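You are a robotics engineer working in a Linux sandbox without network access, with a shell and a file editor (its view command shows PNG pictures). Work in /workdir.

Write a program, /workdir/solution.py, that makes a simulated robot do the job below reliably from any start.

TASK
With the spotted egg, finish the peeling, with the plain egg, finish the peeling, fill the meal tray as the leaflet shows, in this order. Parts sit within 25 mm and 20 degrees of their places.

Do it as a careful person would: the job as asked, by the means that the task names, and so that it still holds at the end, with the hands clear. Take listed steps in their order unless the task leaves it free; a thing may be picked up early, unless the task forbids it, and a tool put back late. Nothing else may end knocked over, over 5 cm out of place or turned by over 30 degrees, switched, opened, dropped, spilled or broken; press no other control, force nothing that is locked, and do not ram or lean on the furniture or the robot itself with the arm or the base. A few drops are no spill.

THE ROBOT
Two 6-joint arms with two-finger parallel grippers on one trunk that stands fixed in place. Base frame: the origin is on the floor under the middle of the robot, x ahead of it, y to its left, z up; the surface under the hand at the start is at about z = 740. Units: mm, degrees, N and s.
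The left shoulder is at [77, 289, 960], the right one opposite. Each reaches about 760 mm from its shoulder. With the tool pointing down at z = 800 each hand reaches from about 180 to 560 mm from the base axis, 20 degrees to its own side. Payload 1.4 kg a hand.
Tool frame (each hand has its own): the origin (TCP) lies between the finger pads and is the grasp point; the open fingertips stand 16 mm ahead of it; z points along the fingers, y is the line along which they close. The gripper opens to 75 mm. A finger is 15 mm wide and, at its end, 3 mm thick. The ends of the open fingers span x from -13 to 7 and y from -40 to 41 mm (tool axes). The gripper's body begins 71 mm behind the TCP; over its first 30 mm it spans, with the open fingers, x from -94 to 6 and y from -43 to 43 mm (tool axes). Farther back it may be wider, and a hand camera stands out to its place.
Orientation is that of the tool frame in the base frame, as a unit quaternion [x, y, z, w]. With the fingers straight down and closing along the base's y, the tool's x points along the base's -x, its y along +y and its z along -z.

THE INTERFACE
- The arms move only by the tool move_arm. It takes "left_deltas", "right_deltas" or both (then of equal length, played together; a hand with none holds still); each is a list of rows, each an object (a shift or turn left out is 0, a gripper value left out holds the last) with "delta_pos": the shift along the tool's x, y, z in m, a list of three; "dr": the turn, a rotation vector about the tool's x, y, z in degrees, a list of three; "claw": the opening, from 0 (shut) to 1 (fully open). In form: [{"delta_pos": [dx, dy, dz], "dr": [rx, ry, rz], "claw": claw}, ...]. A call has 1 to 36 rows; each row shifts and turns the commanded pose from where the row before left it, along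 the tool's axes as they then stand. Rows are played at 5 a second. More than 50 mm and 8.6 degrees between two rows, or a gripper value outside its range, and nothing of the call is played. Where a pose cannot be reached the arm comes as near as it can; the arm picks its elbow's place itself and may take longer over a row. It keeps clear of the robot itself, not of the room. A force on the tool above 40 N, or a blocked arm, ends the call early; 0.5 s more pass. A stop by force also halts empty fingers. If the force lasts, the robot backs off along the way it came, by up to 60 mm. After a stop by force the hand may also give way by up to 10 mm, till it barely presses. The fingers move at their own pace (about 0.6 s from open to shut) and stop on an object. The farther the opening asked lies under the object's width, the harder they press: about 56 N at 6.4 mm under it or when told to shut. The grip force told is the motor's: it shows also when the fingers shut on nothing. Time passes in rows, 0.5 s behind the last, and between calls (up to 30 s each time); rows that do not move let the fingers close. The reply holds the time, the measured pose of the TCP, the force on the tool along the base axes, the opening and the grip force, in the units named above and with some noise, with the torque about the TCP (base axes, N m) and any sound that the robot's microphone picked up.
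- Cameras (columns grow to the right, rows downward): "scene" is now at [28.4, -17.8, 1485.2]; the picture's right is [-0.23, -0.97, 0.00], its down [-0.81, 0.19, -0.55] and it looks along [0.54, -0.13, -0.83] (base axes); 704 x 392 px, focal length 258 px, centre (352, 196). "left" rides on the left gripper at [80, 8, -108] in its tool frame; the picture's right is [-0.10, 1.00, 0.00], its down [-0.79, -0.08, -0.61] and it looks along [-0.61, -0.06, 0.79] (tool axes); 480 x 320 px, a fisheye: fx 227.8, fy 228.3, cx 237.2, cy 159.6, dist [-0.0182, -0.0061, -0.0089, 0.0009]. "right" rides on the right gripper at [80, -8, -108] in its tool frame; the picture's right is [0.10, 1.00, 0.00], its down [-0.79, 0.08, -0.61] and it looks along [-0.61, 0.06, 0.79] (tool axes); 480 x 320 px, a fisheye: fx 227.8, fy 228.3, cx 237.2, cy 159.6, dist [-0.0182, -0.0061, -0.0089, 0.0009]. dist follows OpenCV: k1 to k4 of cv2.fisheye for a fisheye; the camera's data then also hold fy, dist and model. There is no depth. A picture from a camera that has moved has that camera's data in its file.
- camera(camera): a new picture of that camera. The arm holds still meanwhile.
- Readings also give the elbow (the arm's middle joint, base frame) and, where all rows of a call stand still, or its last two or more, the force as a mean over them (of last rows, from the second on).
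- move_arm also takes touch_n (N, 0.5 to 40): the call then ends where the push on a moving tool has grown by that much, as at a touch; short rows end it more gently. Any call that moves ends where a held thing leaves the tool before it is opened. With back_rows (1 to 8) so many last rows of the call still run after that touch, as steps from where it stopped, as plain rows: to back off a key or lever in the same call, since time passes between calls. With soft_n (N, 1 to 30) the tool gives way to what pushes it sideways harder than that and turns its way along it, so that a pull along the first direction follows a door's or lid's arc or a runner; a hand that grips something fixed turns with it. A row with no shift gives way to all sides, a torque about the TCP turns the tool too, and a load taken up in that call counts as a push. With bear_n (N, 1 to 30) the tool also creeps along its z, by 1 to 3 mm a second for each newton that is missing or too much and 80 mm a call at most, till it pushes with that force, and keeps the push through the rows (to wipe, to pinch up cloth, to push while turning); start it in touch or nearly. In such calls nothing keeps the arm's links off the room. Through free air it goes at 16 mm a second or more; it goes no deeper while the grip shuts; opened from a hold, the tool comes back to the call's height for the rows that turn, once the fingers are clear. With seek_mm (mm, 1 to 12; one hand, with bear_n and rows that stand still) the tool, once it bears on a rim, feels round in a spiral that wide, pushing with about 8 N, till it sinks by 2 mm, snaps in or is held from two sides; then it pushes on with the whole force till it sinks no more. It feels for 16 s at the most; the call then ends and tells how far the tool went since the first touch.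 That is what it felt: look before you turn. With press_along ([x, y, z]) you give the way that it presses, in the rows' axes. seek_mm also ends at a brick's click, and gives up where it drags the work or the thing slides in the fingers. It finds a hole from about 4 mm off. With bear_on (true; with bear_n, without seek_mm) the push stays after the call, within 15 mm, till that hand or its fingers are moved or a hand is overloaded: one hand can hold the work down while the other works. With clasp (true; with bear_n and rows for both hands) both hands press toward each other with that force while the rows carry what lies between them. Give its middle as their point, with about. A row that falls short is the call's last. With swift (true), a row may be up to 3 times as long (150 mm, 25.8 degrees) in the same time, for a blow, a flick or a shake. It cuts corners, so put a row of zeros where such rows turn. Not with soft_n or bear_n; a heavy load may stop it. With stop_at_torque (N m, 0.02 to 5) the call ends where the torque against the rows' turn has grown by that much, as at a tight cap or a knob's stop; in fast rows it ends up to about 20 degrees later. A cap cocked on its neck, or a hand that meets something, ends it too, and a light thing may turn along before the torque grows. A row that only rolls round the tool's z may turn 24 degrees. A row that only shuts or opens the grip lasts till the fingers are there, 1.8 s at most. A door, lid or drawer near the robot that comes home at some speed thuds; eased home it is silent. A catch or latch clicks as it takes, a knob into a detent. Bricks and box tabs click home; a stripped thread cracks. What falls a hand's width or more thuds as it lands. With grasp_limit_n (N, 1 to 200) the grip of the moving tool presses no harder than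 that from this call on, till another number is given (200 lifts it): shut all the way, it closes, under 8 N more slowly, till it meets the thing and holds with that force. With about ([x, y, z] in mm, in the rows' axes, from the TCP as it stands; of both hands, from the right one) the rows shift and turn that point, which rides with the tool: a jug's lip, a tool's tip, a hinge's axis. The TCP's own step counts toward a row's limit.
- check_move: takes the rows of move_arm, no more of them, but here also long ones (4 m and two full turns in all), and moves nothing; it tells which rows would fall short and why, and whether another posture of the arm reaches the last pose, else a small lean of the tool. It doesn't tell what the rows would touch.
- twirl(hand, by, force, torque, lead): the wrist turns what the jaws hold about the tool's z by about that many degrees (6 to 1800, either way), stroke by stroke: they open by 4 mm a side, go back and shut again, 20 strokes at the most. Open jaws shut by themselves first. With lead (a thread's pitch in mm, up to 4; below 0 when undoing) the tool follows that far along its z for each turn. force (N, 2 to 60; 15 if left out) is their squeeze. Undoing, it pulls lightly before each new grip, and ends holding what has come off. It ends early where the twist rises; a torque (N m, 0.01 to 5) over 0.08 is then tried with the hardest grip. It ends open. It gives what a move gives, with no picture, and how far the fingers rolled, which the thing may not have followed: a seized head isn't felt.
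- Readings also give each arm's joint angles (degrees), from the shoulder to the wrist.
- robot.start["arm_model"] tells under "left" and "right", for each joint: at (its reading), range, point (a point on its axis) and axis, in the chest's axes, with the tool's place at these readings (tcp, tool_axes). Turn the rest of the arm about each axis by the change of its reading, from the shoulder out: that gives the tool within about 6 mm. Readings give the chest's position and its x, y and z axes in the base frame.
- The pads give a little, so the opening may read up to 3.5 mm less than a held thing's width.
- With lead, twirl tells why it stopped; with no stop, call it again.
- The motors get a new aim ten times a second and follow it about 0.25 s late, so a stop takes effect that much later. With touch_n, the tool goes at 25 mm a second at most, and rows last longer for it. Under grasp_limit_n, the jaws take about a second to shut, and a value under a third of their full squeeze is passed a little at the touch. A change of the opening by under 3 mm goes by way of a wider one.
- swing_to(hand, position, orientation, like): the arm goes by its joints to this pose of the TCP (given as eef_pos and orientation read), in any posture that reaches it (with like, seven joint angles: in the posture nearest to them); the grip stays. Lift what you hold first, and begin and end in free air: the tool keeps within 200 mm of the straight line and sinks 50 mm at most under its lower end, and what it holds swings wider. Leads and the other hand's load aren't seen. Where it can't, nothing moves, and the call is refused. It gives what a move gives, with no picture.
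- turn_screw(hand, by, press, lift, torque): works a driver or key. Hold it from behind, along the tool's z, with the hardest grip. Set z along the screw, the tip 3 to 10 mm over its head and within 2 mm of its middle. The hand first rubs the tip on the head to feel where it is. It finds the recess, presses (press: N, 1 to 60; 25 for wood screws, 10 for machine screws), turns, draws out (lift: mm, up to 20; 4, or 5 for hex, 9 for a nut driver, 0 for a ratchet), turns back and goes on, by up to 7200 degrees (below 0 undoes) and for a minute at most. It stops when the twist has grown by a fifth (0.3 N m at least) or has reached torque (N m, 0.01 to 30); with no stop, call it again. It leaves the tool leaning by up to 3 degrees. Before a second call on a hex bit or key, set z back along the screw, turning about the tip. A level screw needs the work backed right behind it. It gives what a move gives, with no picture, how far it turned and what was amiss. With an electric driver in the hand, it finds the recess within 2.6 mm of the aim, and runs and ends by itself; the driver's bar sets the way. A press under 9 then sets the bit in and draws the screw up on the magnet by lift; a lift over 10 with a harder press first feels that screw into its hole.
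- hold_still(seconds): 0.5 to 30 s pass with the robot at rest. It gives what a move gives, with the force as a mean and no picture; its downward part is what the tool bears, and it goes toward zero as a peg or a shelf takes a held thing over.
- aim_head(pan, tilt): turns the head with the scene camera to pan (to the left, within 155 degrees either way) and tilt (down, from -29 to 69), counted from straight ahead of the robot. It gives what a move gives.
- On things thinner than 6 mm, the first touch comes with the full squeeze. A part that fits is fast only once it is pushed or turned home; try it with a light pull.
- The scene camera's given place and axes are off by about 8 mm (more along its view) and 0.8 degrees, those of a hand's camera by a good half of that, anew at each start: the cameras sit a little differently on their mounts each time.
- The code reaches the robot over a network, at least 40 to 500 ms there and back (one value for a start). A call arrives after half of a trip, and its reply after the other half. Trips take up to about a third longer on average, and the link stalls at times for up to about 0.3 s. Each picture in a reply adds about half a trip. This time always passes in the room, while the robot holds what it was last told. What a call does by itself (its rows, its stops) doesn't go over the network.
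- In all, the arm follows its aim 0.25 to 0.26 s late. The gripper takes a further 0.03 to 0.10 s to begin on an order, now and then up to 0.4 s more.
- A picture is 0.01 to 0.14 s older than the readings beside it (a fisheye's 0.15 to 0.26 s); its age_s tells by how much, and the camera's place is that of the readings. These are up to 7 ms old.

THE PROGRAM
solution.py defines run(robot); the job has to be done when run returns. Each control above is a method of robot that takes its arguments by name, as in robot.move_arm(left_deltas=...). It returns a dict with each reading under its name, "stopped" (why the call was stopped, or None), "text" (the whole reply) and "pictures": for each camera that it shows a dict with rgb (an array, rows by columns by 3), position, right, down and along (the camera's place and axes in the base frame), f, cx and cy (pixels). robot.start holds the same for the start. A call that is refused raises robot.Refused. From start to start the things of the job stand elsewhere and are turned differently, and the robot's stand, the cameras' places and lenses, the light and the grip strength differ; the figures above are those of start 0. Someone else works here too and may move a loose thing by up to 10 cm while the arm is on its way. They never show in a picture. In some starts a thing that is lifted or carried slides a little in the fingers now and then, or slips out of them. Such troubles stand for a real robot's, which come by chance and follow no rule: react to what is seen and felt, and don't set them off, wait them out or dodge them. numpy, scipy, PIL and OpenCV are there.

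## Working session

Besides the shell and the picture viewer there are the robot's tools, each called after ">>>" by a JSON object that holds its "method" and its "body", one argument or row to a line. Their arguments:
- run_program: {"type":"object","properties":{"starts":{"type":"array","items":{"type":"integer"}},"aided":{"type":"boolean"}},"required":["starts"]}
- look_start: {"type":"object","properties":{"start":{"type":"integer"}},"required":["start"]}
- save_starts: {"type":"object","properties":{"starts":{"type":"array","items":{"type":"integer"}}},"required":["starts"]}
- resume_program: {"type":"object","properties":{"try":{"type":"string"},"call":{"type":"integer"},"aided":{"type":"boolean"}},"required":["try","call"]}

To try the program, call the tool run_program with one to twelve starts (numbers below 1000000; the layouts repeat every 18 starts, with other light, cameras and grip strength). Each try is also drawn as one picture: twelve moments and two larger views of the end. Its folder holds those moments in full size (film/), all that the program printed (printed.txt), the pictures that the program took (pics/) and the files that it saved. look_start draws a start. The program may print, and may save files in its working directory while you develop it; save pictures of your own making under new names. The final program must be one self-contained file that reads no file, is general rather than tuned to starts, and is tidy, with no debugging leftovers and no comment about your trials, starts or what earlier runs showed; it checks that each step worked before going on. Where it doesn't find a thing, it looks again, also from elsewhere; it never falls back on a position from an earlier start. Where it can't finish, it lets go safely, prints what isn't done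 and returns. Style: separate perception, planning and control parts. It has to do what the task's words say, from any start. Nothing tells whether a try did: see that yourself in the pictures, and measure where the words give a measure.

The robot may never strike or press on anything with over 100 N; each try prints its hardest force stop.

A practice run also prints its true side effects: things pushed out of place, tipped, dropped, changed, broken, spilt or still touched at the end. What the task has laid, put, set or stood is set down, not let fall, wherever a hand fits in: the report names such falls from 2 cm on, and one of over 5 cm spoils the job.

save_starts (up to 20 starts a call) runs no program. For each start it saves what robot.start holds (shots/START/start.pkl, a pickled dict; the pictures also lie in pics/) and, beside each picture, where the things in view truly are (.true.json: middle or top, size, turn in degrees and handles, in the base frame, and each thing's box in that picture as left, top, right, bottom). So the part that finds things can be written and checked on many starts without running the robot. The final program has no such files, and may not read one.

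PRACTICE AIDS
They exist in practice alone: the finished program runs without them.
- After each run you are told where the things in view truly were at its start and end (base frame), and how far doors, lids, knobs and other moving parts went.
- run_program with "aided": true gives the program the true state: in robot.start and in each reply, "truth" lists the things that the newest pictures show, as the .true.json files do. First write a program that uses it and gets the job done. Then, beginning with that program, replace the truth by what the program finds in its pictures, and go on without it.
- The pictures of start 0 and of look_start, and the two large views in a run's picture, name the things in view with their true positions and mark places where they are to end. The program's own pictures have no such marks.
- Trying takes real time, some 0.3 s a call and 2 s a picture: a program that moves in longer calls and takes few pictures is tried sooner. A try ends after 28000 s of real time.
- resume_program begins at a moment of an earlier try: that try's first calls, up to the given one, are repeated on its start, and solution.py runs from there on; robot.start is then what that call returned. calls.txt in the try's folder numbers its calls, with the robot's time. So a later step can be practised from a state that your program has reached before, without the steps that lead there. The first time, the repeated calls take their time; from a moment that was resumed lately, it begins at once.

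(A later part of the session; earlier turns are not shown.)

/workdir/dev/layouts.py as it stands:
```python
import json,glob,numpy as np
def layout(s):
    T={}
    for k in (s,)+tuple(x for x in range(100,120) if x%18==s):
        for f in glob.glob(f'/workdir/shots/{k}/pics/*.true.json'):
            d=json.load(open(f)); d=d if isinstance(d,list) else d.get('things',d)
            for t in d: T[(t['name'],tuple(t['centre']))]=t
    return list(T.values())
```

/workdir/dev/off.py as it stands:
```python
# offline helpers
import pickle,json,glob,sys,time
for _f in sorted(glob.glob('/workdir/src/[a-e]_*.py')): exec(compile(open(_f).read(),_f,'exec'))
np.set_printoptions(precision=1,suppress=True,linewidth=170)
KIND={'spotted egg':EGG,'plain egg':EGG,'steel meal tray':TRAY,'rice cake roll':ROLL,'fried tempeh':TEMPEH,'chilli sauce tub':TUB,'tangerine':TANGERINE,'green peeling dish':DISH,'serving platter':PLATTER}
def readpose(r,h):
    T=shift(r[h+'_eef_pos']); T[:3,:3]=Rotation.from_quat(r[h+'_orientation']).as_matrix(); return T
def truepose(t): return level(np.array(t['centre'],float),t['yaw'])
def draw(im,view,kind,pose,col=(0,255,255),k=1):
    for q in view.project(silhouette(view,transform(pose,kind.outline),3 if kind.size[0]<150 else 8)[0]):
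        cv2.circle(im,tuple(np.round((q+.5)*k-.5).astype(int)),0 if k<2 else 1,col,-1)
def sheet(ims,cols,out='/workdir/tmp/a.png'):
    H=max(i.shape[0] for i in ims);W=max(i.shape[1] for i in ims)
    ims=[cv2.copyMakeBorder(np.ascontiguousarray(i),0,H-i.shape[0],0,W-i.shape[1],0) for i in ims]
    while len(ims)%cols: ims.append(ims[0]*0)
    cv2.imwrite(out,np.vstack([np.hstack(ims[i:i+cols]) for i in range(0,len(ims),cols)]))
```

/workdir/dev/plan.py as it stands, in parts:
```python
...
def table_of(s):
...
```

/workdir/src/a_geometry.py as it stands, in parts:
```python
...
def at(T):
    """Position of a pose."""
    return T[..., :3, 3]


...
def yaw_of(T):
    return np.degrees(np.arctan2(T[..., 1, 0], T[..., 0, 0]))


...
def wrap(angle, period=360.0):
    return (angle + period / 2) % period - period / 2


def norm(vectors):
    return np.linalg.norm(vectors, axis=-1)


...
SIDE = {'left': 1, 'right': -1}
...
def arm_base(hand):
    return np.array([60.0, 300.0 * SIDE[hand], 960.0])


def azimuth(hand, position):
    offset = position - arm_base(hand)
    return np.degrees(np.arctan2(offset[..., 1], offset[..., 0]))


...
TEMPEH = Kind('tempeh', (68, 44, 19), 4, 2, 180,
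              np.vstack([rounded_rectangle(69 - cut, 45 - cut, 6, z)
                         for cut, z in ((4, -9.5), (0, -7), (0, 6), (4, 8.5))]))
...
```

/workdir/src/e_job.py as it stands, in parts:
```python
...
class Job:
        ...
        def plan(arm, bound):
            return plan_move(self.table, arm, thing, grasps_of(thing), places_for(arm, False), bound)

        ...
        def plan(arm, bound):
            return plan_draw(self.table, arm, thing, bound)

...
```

View /workdir/runs/024_start8/film.png

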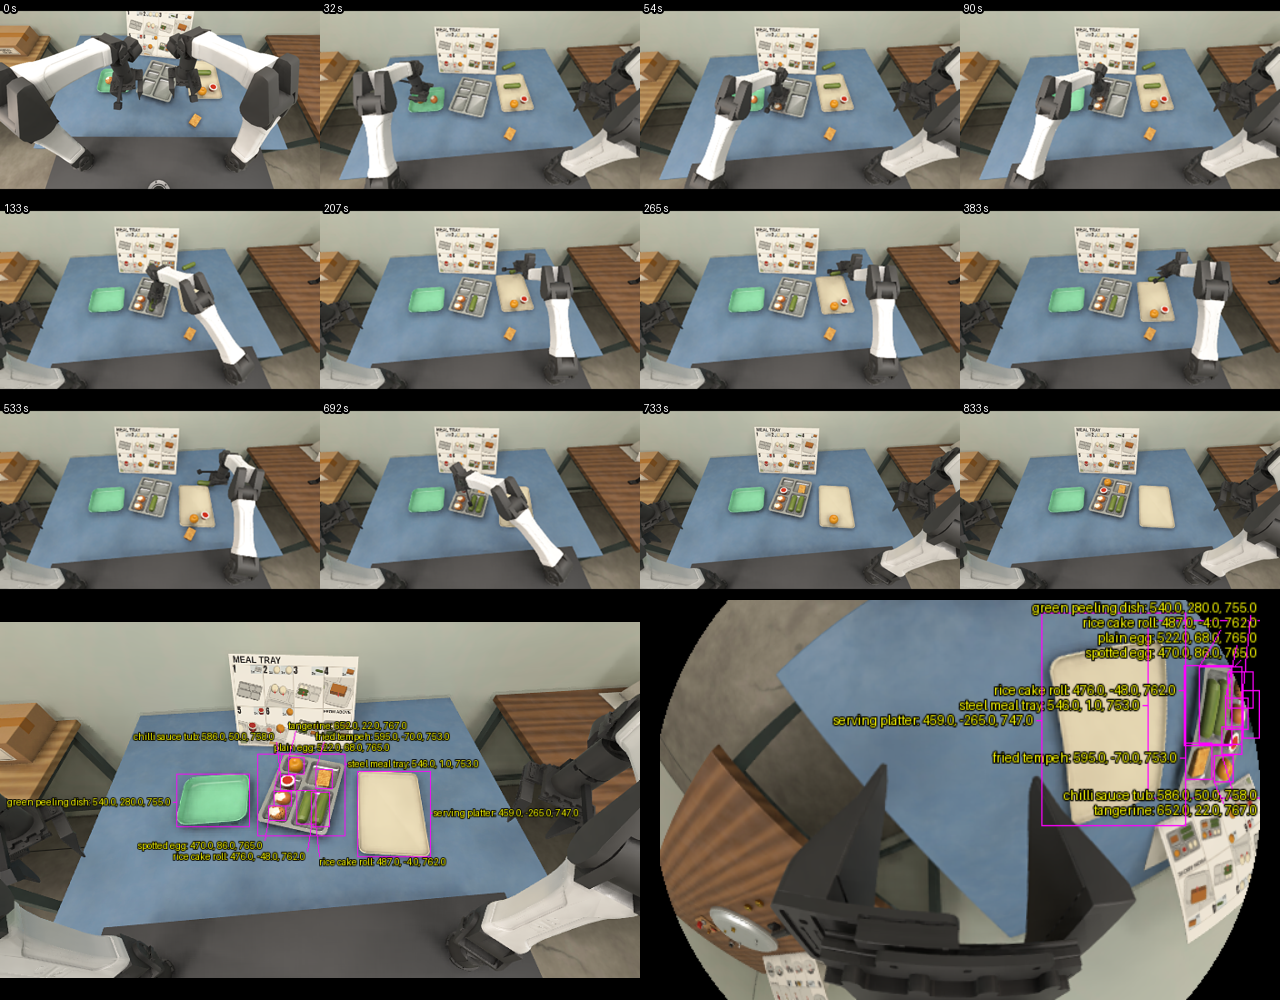

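```bash
cd /workdir; for s in 0 13 14; do echo == $s; grep -vE "plan cpu[0-9.]* None|relay cpu|gap9$" runs/024_start$s/trace.txt | awk '/SERVED first/{p=1} p{print} /SERVED second/{p=0}' | cut -c1-170; done
```

```text
== 0
 90 t156 SERVED first roll [0.2 1.2 0.4]
 90 t156 plan cpu0.3 13.6 r[679, -400, 771](r627 c99 l-1 t-19) -> r[420, -166, 769](r384 c-15 l0 t-4) gap4
 93 t162 look#15 r[659, -398, 826](r607 c99 l0 t-21) bias [-2.2 -0.3  1.2] plat(11,-9,0;4) seco(9,1,-0;3) temp(4,-9,0;2) cpu1.1
 93 t162 SETBACK no way to get at the second roll
 96 t167 let go 85.1
 96 t167 plan cpu0.6 3.2 r[694, -406, 787](r642 c-89 l0 t52) -> r[656, -412, 787](r606 c-88 l0 t52) gap0
100 t187 look#16 r[692, -406, 841](r640 c-94 l-5 t51) bias [-3.9  3.3  0.9] plat(-0,-2,0;1) seco(-1,0,-0;1) cpu0.3
107 t198 look#17 r[651, -399, 832](r599 c-90 l0 t54) bias [-4.6  3.9  0.9] plat(2,-0,0;1) seco(-1,-1,-0;1) temp(-4,-3,0;-1) cpu0.8
107 t198 DRAWN second roll True [ 648.6 -418.8  761.5] 87.59232702910815
107 t198 plan cpu0.7 11.1 r[645, -418, 771](r596 c-81 l0 t20) -> r[397, -171, 769](r360 c-15 l0 t11) gap4
110 t202 look#18 r[628, -414, 827](r578 c-81 l0 t19) bias [-2.6  3.2  2. ] plat(-2,-4,0;2) seco(-3,-2,-0;2) temp(-4,-7,0;2) tang(-4,-10,0;0) cpu0.5
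114 t209 look#19 r[635, -420, 797](r587 c-78 l0 t19) bias [-2.2  2.9  2.3] plat(-3,-3,0;3) seco(-3,0,-0;2) temp(-5,-5,0;3) cpu0.4
117 t212 down r[644, -415, 772](r595 c-79 l-1 t20) miss [ 0.5  1.5  1.5  0.2 -0.6  0. ]
120 t216 grip 15 r[646, -416, 769](r597 c-79 l-1 t20) opening 35.6 force 10.3
124 t225 look#20 r[397, -181, 811](r357 c-14 l-2 t8) bias [-0.8 -0.1  2.7] tray(-7,6,0;3) firs(-4,4,-3;4) tub(7,-1,0;0) plai(-9,6,-2;2)~-15 spot(-10,3,-2;13)~-23 held sec
129 t231 down r[394, -173, 773](r357 c-14 l0 t11) miss [ 0.6 -1.7  3.5  0.1 -0.3 -0.1]
132 t236 let go 40.7
134 t237 look#21 r[395, -183, 834](r355 c-13 l-1 t11) bias [-0.2 -0.2  2.8] tray(-6,3,0;3) seco(0,2,-3;3) firs(-2,3,-3;3) plai(-7,3,-2;8)~-30 spot(-9,1,-2;14)~-23 tub(7,-
134 t237 SERVED second roll [  0.6   0.7 179.6]
== 13
 89 t162 SERVED first roll [-2.5  0.8  1.2]
 89 t162 plan cpu0.6 4.4 r[757, -278, 786](r697 c90 l0 t-52) -> r[738, -311, 786](r677 c92 l0 t-52) gap0
 92 t179 look#15 r[759, -275, 849](r699 c89 l0 t-50) bias [-1.1 -1.6  1.2] plat(-3,-2,0;-2) seco(-1,-4,-0;-3) cpu0.3
 95 t183 look#16 r[777, -281, 845](r717 c89 l0 t-52) bias [ 0.2 -1.6  1.2] seco(-1,-3,-0;-3) cpu0.1
101 t194 look#17 r[742, -297, 826](r681 c91 l0 t-52) bias [ 0.9 -1.6  1.2] seco(1,-3,-0;-2) cpu0.5
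101 t194 DRAWN second roll True [ 774.6 -326.1  757.5] 160.08838030765975
101 t194 plan cpu0.6 5.3 r[744, -313, 787](r684 c90 l0 t-52) -> r[706, -312, 787](r646 c89 l0 t-52) gap0
104 t207 look#18 r[747, -310, 843](r686 c90 l0 t-52) bias [ 0.9 -1.6  1.2] seco(1,-3,-0;-2) cpu0.2
111 t219 look#19 r[712, -316, 838](r652 c89 l0 t-55) bias [ 2.6 -1.6  1.2] seco(4,-0,-0;-2) cpu0.2
111 t219 DRAWN second roll True [ 770.6 -323.3  757.5] 162.16189897166544
114 t237 look#20 r[722, -316, 821](r661 c-15 l41 t10) bias [ 0.3 -1.6  1.2] seco(7,-4,-0;-3) cpu0.4
117 t241 look#21 r[742, -324, 821](r682 c-16 l47 t10) bias [-1.5 -1.6  1.2] seco(6,-2,-0;-2) cpu0.4
121 t245 look#22 r[723, -319, 816](r663 c-16 l41 t9) bias [-0.9 -1.6  1.2] seco(8,-2,-0;-3) cpu0.4
124 t248 look#23 r[742, -324, 816](r682 c-16 l46 t10) bias [-1.9 -1.6  1.2] seco(7,-1,-0;-2) cpu0.2
128 t253 look#24 r[724, -317, 820](r664 c-16 l41 t9) bias [-0.3 -1.6  1.2] seco(9,-2,-0;-3) cpu0.2
131 t256 look#25 r[739, -323, 810](r679 c-16 l45 t9) bias [-2.3 -1.6  1.2] seco(7,-1,-0;-2) cpu0.1
131 t256 SETBACK the hand did not come to rest over the second roll
135 t263 let go 85.0
138 t275 look#26 r[723, -322, 818](r663 c-16 l41 t9) bias [-0.8 -1.6  1.2] seco(9,0,-0;-2) cpu0.2
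138 t275 SETBACK no way to get at the second roll
141 t280 let go 85.0
141 t280 plan cpu0.6 7.9 r[745, -311, 787](r685 c-90 l0 t52) -> r[707, -309, 787](r647 c-90 l0 t52) gap0
144 t297 look#27 r[746, -310, 844](r686 c-89 l0 t52) bias [-3.4 -1.6  1.2] seco(3,-1,-0;-1) cpu0.2
151 t309 look#28 r[721, -328, 831](r661 c-89 l-1 t54) bias [-4.7 -1.6  1.2] seco(4,-5,-0;-1) cpu0.1
151 t309 DRAWN second roll True [ 769.1 -328.   757.5] 163.7993467336287
154 t323 look#29 r[734, -329, 821](r674 c-13 l46 t9) bias [-1.6 -1.6  1.2] seco(6,0,-0;-2) cpu0.2
154 t323 SETBACK no way to get at the second roll
157 t327 let go 84.7
160 t340 look#30 r[722, -321, 822](r661 c-15 l41 t9) bias [-0.  -1.6  1.2] seco(7,-0,-0;-2) cpu0.2
166 t348 look#31 r[722, -314, 783](r661 c-16 l40 t10) bias [-1.6 -1.6  1.2] seco(9,-4,-0;-3) cpu0.2
169 t353 down r[726, -315, 775](r666 c-15 l40 t9) miss [ 0.1 -1.5 11.2 -0.3  0.3  0.4]
172 t358 grip 30 r[726, -314, 764](r666 c-16 l41 t9) opening 36.0 force 27.9
176 t364 look#32 r[561, -328, 803](r501 c30 l40 t1) bias [-3.2 -2.  -0.4] plat(2,-4,0;-2) temp(4,-4,0;-2) tang(1,0,0;0) held seco(10,0,-8;-2) [ 1.  -0.4  5.7 -0.3  7.1 -1
179 t371 down r[562, -330, 765](r502 c30 l48 t2) miss [ 0.3 -0.6  1.1  0.4 -0.2 -0. ]
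182 t376 let go 51.5
184 t378 look#33 r[567, -332, 827](r508 c30 l49 t2) bias [-3.3 -2.1 -0.8] plat(1,-5,0;-2) seco(0,-4,-0;-1) temp(3,-4,0;-2) cpu0.9
187 t383 look#34 r[597, -314, 827](r537 c28 l23 t0) bias [-2.2 -1.2  0. ] plat(0,1,0;-3) seco(-1,-0,-0;-2) temp(4,1,0;-2) cpu0.4
192 t390 look#35 r[594, -311, 798](r533 c26 l22 t0) bias [-2.7 -1.2  0.4] plat(-1,2,0;-3) seco(-1,-0,-0;-2) temp(4,1,0;-3) cpu0.5
193 t392 down r[595, -310, 773](r535 c26 l23 t0) miss [ 0.7  0.8  2.3 -0.  -0.4 -0.2]
196 t398 grip 15 r[594, -310, 767](r533 c26 l22 t0) opening 36.5 force 16.5
200 t406 look#36 r[442, 62, 807](r526 c43 l21 t0) bias [-4.9 -1.6 -1. ] tray(-8,-1,0;-3) firs(-5,3,-3;-2) plai(-2,-0,-2;-7)~-46 spot(0,-1,-2;-12)~-23 held seco(-5,4,-3;-3
203 t412 down r[442, 64, 768](r527 c44 l23 t0) miss [ 1.1  1.4  2.4 -0.  -0.1  0.4]
206 t418 let go 44.0
208 t419 look#37 r[442, 66, 832](r528 c44 l24 t0) bias [-5.2 -1.5 -1.2] tray(-7,-3,0;-3) seco(-4,3,-3;-3) firs(-2,1,-3;-4) plai(-2,-3,-2;-6)~-26 spot(1,-2,-2;-1)~-22 cpu1
208 t419 SERVED second roll [-0.   3.7  0.9]
== 14
102 t190 SERVED first roll [  -4.     1.4 -179.7]
102 t190 plan cpu0.5 6.2 r[794, -376, 785](r737 c-89 l0 t64) -> r[767, -349, 785](r708 c-91 l0 t64) gap0
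106 t212 look#16 r[795, -375, 851](r738 c-89 l0 t64) bias [ 1.9 -1.4  0.8] seco(5,-5,-0;1) cpu0.6
109 t215 look#17 r[800, -325, 846](r740 c-89 l0 t64) bias [ 2.7 -1.4  0.8] seco(7,-8,-0;0) cpu0.2
116 t225 look#18 r[752, -324, 809](r692 c-90 l0 t63) bias [ 1.1 -1.4  0.8] seco(8,-8,-0;-1) cpu0.2
116 t225 DRAWN second roll True [ 821.4 -306.4  757.5] -0.6846731085647564
116 t225 plan cpu0.5 6.1 r[787, -305, 785](r726 c-80 l0 t63) -> r[749, -305, 785](r688 c-80 l0 t63) gap0
119 t240 look#19 r[787, -304, 841](r727 c-80 l0 t64) bias [-0.2 -1.4  0.8] seco(6,-8,-0;-1) cpu0.2
125 t249 look#20 r[751, -306, 836](r690 c-77 l2 t67) bias [ 0.9 -1.4  0.8] seco(15,-8,-0;-1) cpu0.2
125 t249 DRAWN second roll True [ 797.  -307.1  757.5] -2.2143092680656524
125 t249 plan cpu0.5 6.8 r[763, -305, 785](r702 c-80 l0 t64) -> r[725, -305, 785](r664 c-80 l0 t64) gap0
128 t263 look#21 r[764, -305, 846](r703 c-78 l0 t64) bias [-0.3 -1.4  0.8] seco(5,-4,-0;-1) cpu0.2
137 t276 look#22 r[736, -298, 847](r676 c-78 l1 t66) bias [ 0.  -1.4  0.8] seco(6,-7,-0;-1) cpu0.1
137 t276 DRAWN second roll True [ 778.9 -303.9  757.5] -2.588661472142309
137 t276 plan cpu0.6 9.3 r[782, -303, 785](r722 c-80 l0 t63) -> r[753, -328, 785](r693 c-78 l0 t63) gap0
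140 t290 look#23 r[783, -304, 843](r722 c-79 l0 t64) bias [-0.5 -1.4  0.8] seco(2,-6,-0;-0) cpu0.2
146 t300 look#24 r[747, -312, 835](r686 c-77 l2 t66) bias [-1.  -1.4  0.8] seco(4,-6,-0;-0) cpu0.2
146 t300 DRAWN second roll True [ 771.1 -304.3  757.5] -4.340544026137344
146 t300 plan cpu0.5 8.5 r[775, -304, 785](r714 c-80 l0 t63) -> r[745, -328, 785](r685 c-78 l0 t63) gap0
149 t314 look#25 r[775, -305, 848](r714 c-79 l0 t64) bias [-1.5 -1.4  0.8] seco(3,-3,-0;0) cpu0.2
158 t326 look#26 r[739, -297, 847](r679 c-77 l2 t67) bias [-0.8 -1.4  0.8] seco(5,-5,-0;-1) cpu0.2
158 t326 DRAWN second roll True [ 766.  -302.5  757.5] -5.50841605833957
158 t326 plan cpu0.5 6.2 r[749, -300, 784](r689 c-80 l0 t68) -> r[711, -300, 784](r651 c-80 l0 t68) gap0
161 t340 look#27 r[750, -299, 843](r689 c-78 l1 t68) bias [-0.7 -1.4  0.8] seco(3,-7,-0;-0) cpu0.1
169 t352 look#28 r[713, -301, 842](r652 c-78 l2 t70) bias [-0.3 -1.4  0.8] seco(6,-8,-0;-0) cpu0.2
169 t352 DRAWN second roll True [ 758.6 -304.1  757.5] -8.364832340507748
169 t352 plan cpu0.6 6.7 r[724, -298, 784](r664 c-80 l0 t68) -> r[686, -298, 784](r626 c-80 l0 t68) gap0
172 t365 look#29 r[724, -300, 845](r664 c-79 l0 t68) bias [-0.5 -1.4  0.8] seco(4,-4,-0;0) cpu0.2
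181 t378 look#30 r[689, -292, 841](r628 c-78 l1 t71) bias [-1.1 -1.4  0.8] seco(7,-6,-0;-1) cpu0.2
181 t378 DRAWN second roll True [ 750.6 -302.2  757.5] -10.653165152539518
184 t397 look#31 r[700, -294, 816](r640 c-11 l39 t2) bias [0.6 0.8 1.9] plat(1,-0,0;1) seco(6,2,-0;0) cpu0.6
188 t402 look#32 r[711, -287, 801](r651 c-11 l41 t0) bias [1.  0.8 1.9] seco(8,1,-0;0) cpu0.2
189 t404 down r[711, -286, 764](r651 c-10 l41 t0) miss [ 0.4  1.4 -0.6  0.1 -0.2  0.2]
191 t408 grip 30 r[711, -287, 763](r651 c-10 l41 t0) opening 36.7 force 25.7
195 t413 look#33 r[576, -328, 800](r516 c-7 l39 t0) bias [-2.2  1.4  1.3] plat(1,-2,0;0) held seco(10,-3,-8;-1) [0.4 0.3 4.4 2.  8.  1.8] cpu0.3
198 t417 look#34 r[576, -370, 805](r520 c29 l47 t1) bias [-2.   1.9  1.5] plat(1,-3,0;0) held seco(10,2,-7;-1) [-0.2  0.   0.3  0.9  0.1 -0.5] cpu0.3
201 t421 down r[583, -373, 764](r528 c30 l49 t0) miss [ 1.2 -0.6  1.7 -0.2 -0.5  0. ]
204 t426 let go 52.2
206 t427 look#35 r[590, -374, 832](r535 c30 l51 t0) bias [-2.1  1.9  1.4] plat(1,-3,0;0) seco(1,-2,-0;2) cpu0.3
209 t431 look#36 r[608, -363, 828](r551 c28 l23 t0) bias [-0.7  1.3  1.4] plat(1,-1,0;1) seco(1,1,-0;2) cpu0.3
212 t434 look#37 r[607, -361, 800](r550 c27 l23 t0) bias [-0.6  1.3  1.3] plat(1,-1,0;1) seco(1,0,-0;2) cpu0.3
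213 t437 down r[608, -361, 770](r551 c27 l23 t0) miss [ 1.  -0.5  0.2 -0.2 -0.3 -0.1]
215 t440 grip 15 r[608, -361, 768](r551 c27 l22 t0) opening 36.7 force 9.1
219 t449 look#38 r[408, -54, 812](r426 c61 l20 t0) bias [-3.7 -1.4  1.1] tray(0,7,0;1) firs(-1,9,-3;2) plai(1,12,-2;-4)~-20 spot(-0,14,-2;10)~-21 held seco(-1,7,-4;1) [0.
222 t454 down r[409, -51, 766](r429 c62 l23 t0) miss [-0.2  0.4  1.3 -0.   0.   0.2]
225 t459 let go 44.2
227 t460 look#39 r[412, -50, 829](r431 c62 l24 t0) bias [-3.8 -1.4  1.2] tray(1,5,0;1) seco(-0,7,-3;1) firs(2,8,-3;1) plai(3,10,-2;3)~-23 spot(1,11,-2;5)~-21 cpu0.9
227 t460 SERVED second roll [  -1.6    1.8 -179.2]
```

```bash
cd /workdir; cat > dev/far.py <<'E'
exec(open('/workdir/dev/plan.py').read())
for s in range(18):
    tb=table_of(s); o=[]
    for f in tb.foods[2:]:
        h=min(SIDE,key=lambda h:norm((at(f.pose)-arm_base(h))[:2])); r=norm((at(f.pose)-arm_base(h))[:2])
        off=wrap(yaw_of(f.pose)-azimuth(h,at(f.pose)),180)
        if r>600 or (f.kind is TEMPEH and r>500): o.append('%s %s %s r%d off%d'%(f.name[:6],np.round(at(f.pose)[:2]),h[0],r,off))
    print(s,'tray',np.round(at(tb.tray.pose)[:2]),int(yaw_of(tb.tray.pose)),'plat',np.round(at(tb.platter.pose)[:2]),int(yaw_of(tb.platter.pose)),'|',' | '.join(o))
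E
python dev/far.py
```

```text
0 tray [ 449. -105.] 2 plat [ 575. -420.] -92 | first  [ 680. -426.] r r632 off-81
1 tray [435. -86.] -4 plat [ 565. -325.] -89 | second [ 672. -114.] r r639 off12 | tempeh [ 586. -329.] r r526 off87
2 tray [553. -19.] 176 plat [ 565. -275.] -89 | tub [ 749. -306.] r r689 off28
3 tray [446.  -9.] -171 plat [ 569. -289.] -92 | first  [ 674. -292.] r r614 off87
4 tray [570. -22.] 7 plat [ 565. -275.] -89 | first  [ 670. -275.] r r610 off87
5 tray [398.   7.] -82 plat [ 565. -275.] -89 | first  [ 670. -275.] r r610 off87
6 tray [546.  57.] 15 plat [ 575. -227.] -91 | first  [ 697. -243.] r r639 off80
7 tray [410. -65.] 175 plat [ 565. -325.] -89 | first  [676. -34.] r r670 off-89 | tub [ 649. -165.] r r604 off-32
8 tray [547.   1.] -19 plat [ 565. -275.] -89 | first  [ 797. -292.] r r737 off-65
9 tray [406.  12.] 179 plat [ 578. -235.] -85 | second [ 678. -281.] r r618 off36 | tub [674. -45.] r r664 off46
10 tray [427. -65.] -100 plat [ 511. -356.] -92 | tempeh [640. -85.] r r618 off-82
11 tray [540. -20.] 4 plat [ 577. -277.] -89 | first  [ 682. -276.] r r622 off88
12 tray [574.  12.] 175 plat [ 579. -264.] -89 | 
13 tray [515.  12.] -89 plat [ 551. -274.] -96 | first  [ 800. -307.] r r740 off-41 | tempeh [ 568. -223.] r r513 off66 | tub [702.  35.] l r694 off-36
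14 tray [483. -99.] -84 plat [ 565. -375.] -89 | second [ 807. -375.] r r750 off25
15 tray [528.   5.] -87 plat [ 573. -278.] -89 | first  [ 688. -301.] r r628 off-81
16 tray [432. -98.] -155 plat [ 565. -375.] -89 | first  [ 670. -375.] r r614 off-82 | tempeh [ 625. -506.] r r601 off19 | tub [ 684. -177.] r r636 off81
17 tray [538. -50.] -94 plat [ 565. -325.] -89 | second [708. -41.] r r697 off60 | tempeh [ 567. -274.] r r507 off6
```

```bash
cd /workdir; grep -n -i -B2 -A12 "loose" tmp/src_021/c_planning.py | sed -n 1,90p; grep -n -i "loose" tmp/src_021/e_job.py; cat dev/serveplan.py
```

```text
13:SHELL_AREA = 450.0      # the least that shows of a loose piece, in mm²
14:SHELL_THICKNESS = 1.7   # what a piece adds to the opening once it is loose under a pad
284:        """Slide the lightly shut fingers down an egg's flanks, until both pieces are felt to come loose and part them."""
312:        """Take the shell off an egg. A piece is done with once it was seen or felt to come loose,
# serveplan.py starts... : the filling of the tray, planned only
exec(open('/workdir/dev/plan.py').read())
def simulate(tb,foods,out):
    def transfer(f,places_for,tag,end=False):
        m=cheapest(ARMS,lambda a,b:plan_move(tb,a,f,grasps_for(f,end),places_for(a),b))
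        if m:
            off=(inverse(f.pose)@m.grasp.tool)[0,3]; note_pose(tb,f,m.place@inverse(m.grasp.tool)@f.pose); out.append('%s%s%.0f%s'%(tag,m.arm.hand[0],m.cost,'@%d'%off if end else ''))
        return m
    nearer_roll_first(tb,ARMS)
    for f in foods:
        out.append('|'+f.name[:4])
        for _ in range(12):
            if transfer(f,lambda a:places_near(tb,f,meal_place(tb,f),a.hand),''): break
            relay=relay_places(tb,ARMS,f,meal_place(tb,f))
            if relay is None: out.append('NORELAY'); break
            if transfer(f,lambda a:relay,'R') or transfer(f,lambda a:nearer_places(tb,a,f),'N',f.kind.period==180): continue
            ends=[]; d0=globals()['drawn']; m=cheapest(ARMS,lambda a,b:plan_draw(tb,a,f,b))
            if m is None: out.append('STUCK'); break
            st=at(m.place)-at(m.grasp.tool); c=hand_points(HAND[HAND[:,2]>-20],m.grasp.tool,0.); c=c[f.distance(c).argmin()]; off=transform(inverse(f.pose),c[None])[0,0]*(f.kind.period==180)
            f.pose=drawn(f,np.array([off]),st[None])[0]; out.append('D%s%.0f(%d@%d)'%(m.arm.hand[0],m.cost,norm(st),off))
        else: out.append('ENDLESS')
if sys.argv[0].endswith('serveplan.py'):
  for s in map(int,sys.argv[1:]):
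    tb=table_of(s); out=[]; t=time.process_time(); simulate(tb,tb.foods,out); print(s,*out,'cpu%.0f'%(time.process_time()-t),flush=True)
```

```bash
cd /workdir; ls runs | tr '\n' ' '; grep -h -E "gap[0-9]" runs/02[0-3]*/trace.txt | grep -E " t-?(3[0-9]|4[0-9])\)" | head -20
```

```text
002_start1 003_start0 004_start0 005_start0 006_start0 007_start0 008_start0 009_start0 010_start0 011_start1 012_start1 012_start13 012_start17 012_start2 012_start3 012_start5 014_start0 014_start1 014_start5 015_start1 016_start0 016_start5 017_start0 017_start1 017_start5 017_start6 018_start0 018_start1 018_start5 018_start6 019_start0 019_start1 019_start5 019_start6 020_start0 020_start1 020_start5 020_start6 021_start13 021_start14 021_start17 021_start8 022_start0 022_start13 022_start14 022_start8 023_start0 023_start13 023_start14 023_start8 024_start0 024_start13 024_start14 024_start8 583 t920 plan cpu0.7 3.9 r[695, -416, 787](r645 c-90 l0 t48) -> r[664, -398, 787](r611 c-91 l0 t48) gap0
597 t948 plan cpu0.9 6.8 r[653, -423, 787](r605 c-90 l0 t48) -> r[641, -389, 787](r588 c-93 l0 t48) gap0
```

```bash
cd /workdir; grep -n -B8 -A12 "SETBACK" runs/024_start14/trace.txt | cut -c1-200; awk '/SERVED second/{p=1} p' runs/024_start0/trace.txt | cut -c1-250
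```

```text
10- 21 t51 grip 8 l[540, 219, 773](r486 c-93 l4 t0) opening 55.9 force 9.7
11- 25 t58 look#4 l[522, 17, 811](r541 c-50 l19 t0) bias [-4.3  1.6  0.1] tray(-1,-3,0;-1) held spot(-1,-5,-0;4)~-28 [ 0.8 -0.7  0.2 -0.1  0.9 -0.3] cpu0.3
12- 30 t64 down l[529, 7, 772](r552 c-47 l22 t0) miss [ 1.2 -2.1  3.3 -0.3 -0.3  0.2]
13- 33 t69 let go 63.4
14- 35 t70 look#5 l[529, 6, 833](r553 c-47 l22 t0) bias [-4.8  1.6  0.1] tray(-1,-3,0;-1) spot(-1,-7,-2;2)~-24 cpu0.7
15- 35 t70 SERVED spotted egg [ 2.7 -5.2  3.9]
16- 35 t70 plan cpu1.0 7.8 l[534, 136, 775](r501 c-63 l11 t0) -> l[532, -42, 771](r582 c-48 l36 t0) gap8
17- 38 t74 look#6 l[531, 134, 830](r499 c-63 l11 t-1) bias [-2.4  0.8  0.4] dish(1,-4,0;-0) tray(0,1,0;-0) plai(0,-2,0;3)~-24 spot(-2,-14,-2;-8)~-14 cpu1.9
18: 38 t74 SETBACK no way to get at the plain egg
19- 41 t80 let go 84.7
20- 41 t80 plan cpu0.3 None
21- 41 t80 plan cpu0.0 None
22- 41 t80 relay cpu0.2 None
23: 41 t80 SETBACK the tray leaves no way to go on
24- 44 t84 let go 84.7
25- 44 t84 plan cpu0.0 None
26- 48 t94 look#7 r[447, -116, 874](r427 c0 l14 t0) bias [-2.7 -0.9  1.5] tray(-2,4,0;1) spot(-4,7,-2;-8)~-23 cpu0.8
27- 48 t94 plan cpu2.3 8.3 l[534, 143, 772](r499 c-59 l41 t0) -> l[529, -33, 771](r575 c-47 l32 t1) gap8
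28- 52 t108 look#8 l[533, 145, 828](r498 c-59 l40 t0) bias [-2.4  1.   0.6] dish(0,-2,0;-1) tray(-4,-2,0;-1) plai(-1,-6,0;3)~-24 cpu1.7
29- 57 t115 look#9 l[532, 140, 799](r498 c-59 l41 t0) bias [-2.7  0.9  0.5] dish(1,-3,0;-1) tray(-3,-2,0;-1) plai(-0,-7,0;3)~-23 cpu2.1
30- 60 t121 down l[536, 137, 775](r502 c-59 l41 t0) miss [ 2.3 -1.2  3.4 -0.1 -0.3 -0.2]
31- 63 t125 grip 8 l[532, 137, 770](r499 c-58 l41 t0) opening 56.0 force 8.1
32- 68 t132 look#10 l[528, -39, 815](r577 c-48 l30 t2) bias [-5.5  1.6  0.2] tray(-1,-4,0;-1) spot(-2,-7,-2;-0)~-24 held plai(-0,-9,-3;2)~1 [ 0.8 -0.3  1.4 -0.8  6.8  2.1] cpu0.6
33- 73 t139 down l[534, -48, 774](r587 c-47 l38 t0) miss [ 1.5 -0.6  5.8 -0.4 -0.4  0.1]
34- 76 t144 let go 63.5
35- 78 t145 look#11 l[535, -48, 837](r589 c-47 l38 t1) bias [-6.4  1.5  0.4] tray(0,-2,0;-0) plai(-1,-7,-2;-2)~-25 cpu0.5
134 t237 SERVED second roll [  0.6   0.7 179.6]
134 t237 plan cpu0.6 3.7 r[537, -381, 766](r484 c-75 l5 t0) -> r[524, -141, 764](r490 c-13 l5 t0) gap9
137 t244 look#22 r[537, -379, 823](r483 c-75 l2 t1) bias [-0.3  2.   1.9] plat(-1,0,0;3) temp(-3,-3,0;3) tang(-3,-7,0;0) cpu0.3
141 t249 look#23 r[537, -379, 795](r483 c-76 l5 t0) bias [-0.2  1.8  1.9] plat(0,3,0;3) temp(-2,-0,0;3) cpu0.3
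143 t252 down r[541, -377, 769](r487 c-76 l5 t0) miss [ 1.1 -1.   3.  -0.4 -0.3 -0.1]
148 t258 grip 15 r[539, -376, 766](r485 c-76 l4 t0) opening 43.4 force 9.6
152 t266 look#24 r[526, -140, 809](r492 c-14 l4 t-2) bias [-2.5 -0.2  2.7] tray(-3,-0,0;3) held temp(1,6,-3;6) [ 0.  -0.8  0.2 -1.5  1.1 -1.3] cpu0.3
157 t271 down r[526, -142, 766](r491 c-15 l6 t-1) miss [ 0.4  0.2  5.   0.3 -0.5 -0.2]
160 t276 let go 58.9
162 t277 look#25 r[527, -141, 834](r493 c-15 l6 t0) bias [-3.5  0.   2.9] tray(-3,-1,0;3) temp(1,4,-2;3) cpu0.3
162 t277 SERVED tempeh [  1.2   1.9 178.5]
162 t277 plan cpu1.0 3.0 r[345, -325, 768](r285 c95 l5 t0) -> r[461, -49, 770](r473 c-26 l5 t0) gap9
165 t284 look#26 r[345, -322, 827](r285 c94 l4 t0) bias [0.5 0.  2.9] tub(3,1,0;0) tang(8,7,0;0) cpu0.6
169 t288 look#27 r[341, -322, 798](r281 c94 l5 t0) bias [-0.7  0.3  2.6] tray(-9,2,0;3) tub(2,0,0;0) tang(8,7,0;0) cpu0.3
170 t290 down r[340, -322, 767](r280 c94 l5 t0) miss [-0.6  0.  -0.9  0.3  0.1 -0. ]
172 t294 grip 15 r[340, -323, 767](r281 c94 l5 t0) opening 46.6 force 10.4
176 t302 look#28 r[462, -47, 818](r474 c-26 l4 t0) bias [-3.2 -0.8  2.8] tray(-1,7,0;3) temp(5,9,-2;3) held tub(-3,8,-1;0) [ 0.1 -1.1 -1.  -0.4  0.6  0.1] cpu0.4
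179 t306 down r[462, -39, 769](r479 c-27 l5 t0) miss [-0.7  1.1  4.1 -0.  -0.3 -0.1]
182 t311 let go 60.1
184 t312 look#29 r[459, -41, 822](r475 c-27 l4 t-1) bias [-3.7 -1.   2.8] tray(-0,7,0;3) tub(-2,8,-2;0) plai(-2,3,-2;3)~-16 seco(5,2,-3;2) cpu0.7
184 t312 SERVED tub [  0.3  -0.3 -90.1]
184 t312 plan cpu2.4 3.6 r[473, -385, 772](r421 c-30 l17 t0) -> r[535, -34, 770](r544 c-23 l17 t0) gap9
187 t319 look#30 r[472, -381, 827](r419 c-30 l15 t2) bias [-2.6  2.2  1.9] plat(-1,0,0;2) tang(-1,-5,0;0) cpu0.3
192 t326 look#31 r[464, -397, 802](r415 c-28 l23 t0) bias [-2.9  2.7  1.6] plat(-2,3,0;2) tang(-2,-3,0;0) cpu0.3
194 t329 down r[463, -393, 773](r413 c-28 l23 t0) miss [-0.1  1.3  1.7  0.2 -0.2  0.4]
198 t334 grip 15 r[463, -394, 772](r413 c-29 l22 t0) opening 49.0 force 11.9
202 t342 look#32 r[535, -35, 813](r544 c-24 l21 t-2) bias [-6.3  0.   2.8] tray(0,4,0;3) dish(-14,6,0;3) temp(5,5,-2;2) held tang(1,9,-3;0) [-1.7 -0.9  3.3  0.2 -0.5  0.4] cpu0.5
206 t347 down r[533, -35, 771](r542 c-24 l22 t0) miss [ 0.6  2.   1.9  0.1 -0.4  0.1]
209 t352 let go 58.5
211 t352 look#33 r[533, -36, 832](r541 c-23 l22 t0) bias [-6.9 -0.1  3.2] tray(1,3,0;3) tang(0,7,-2;0) temp(5,4,-2;2) cpu0.4
211 t352 SERVED tangerine [-1.5  2.7 45.1]
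211 t352 plan cpu0.0 None
215 t365 look#34 l[314, -20, 883](r408 c0 l15 t0) bias [-4.9  1.6 -0.2] tray(-6,-6,0;-2) spot(-3,-4,-2;-0)~-24 plai(-1,-7,-2;-1)~-17 firs(-3,-10,-3;-2) cpu1.0
215 t365 plan cpu0.0 None
219 t375 look#35 r[352, -195, 884](r310 c0 l15 t0) bias [-5.4  0.5  2.9] tray(-6,7,0;3) seco(1,7,-3;2) firs(-1,7,-3;3) spot(-7,5,-2;15)~-25 plai(-7,7,-2;13)~-30 temp(2,14,-2;3) cpu1.1
219 t375 plan cpu0.0 None
223 t385 look#36 l[432, -15, 880](r487 c0 l14 t0) bias [-2.7  1.7  0.5] tray(-4,-2,0;-2) dish(4,-8,0;-1) tub(-1,-5,-2;0) plai(-2,-4,-2;4)~-31 tang(2,-8,-2;0) spot(-3,-2,-2;0)~-23 firs(-4,-7,-3;-3) temp(-3,-9,-2;-2) seco(-5,-2,-3;-2) cpu1.7
224 t393 end pics 38 cpu 60
```

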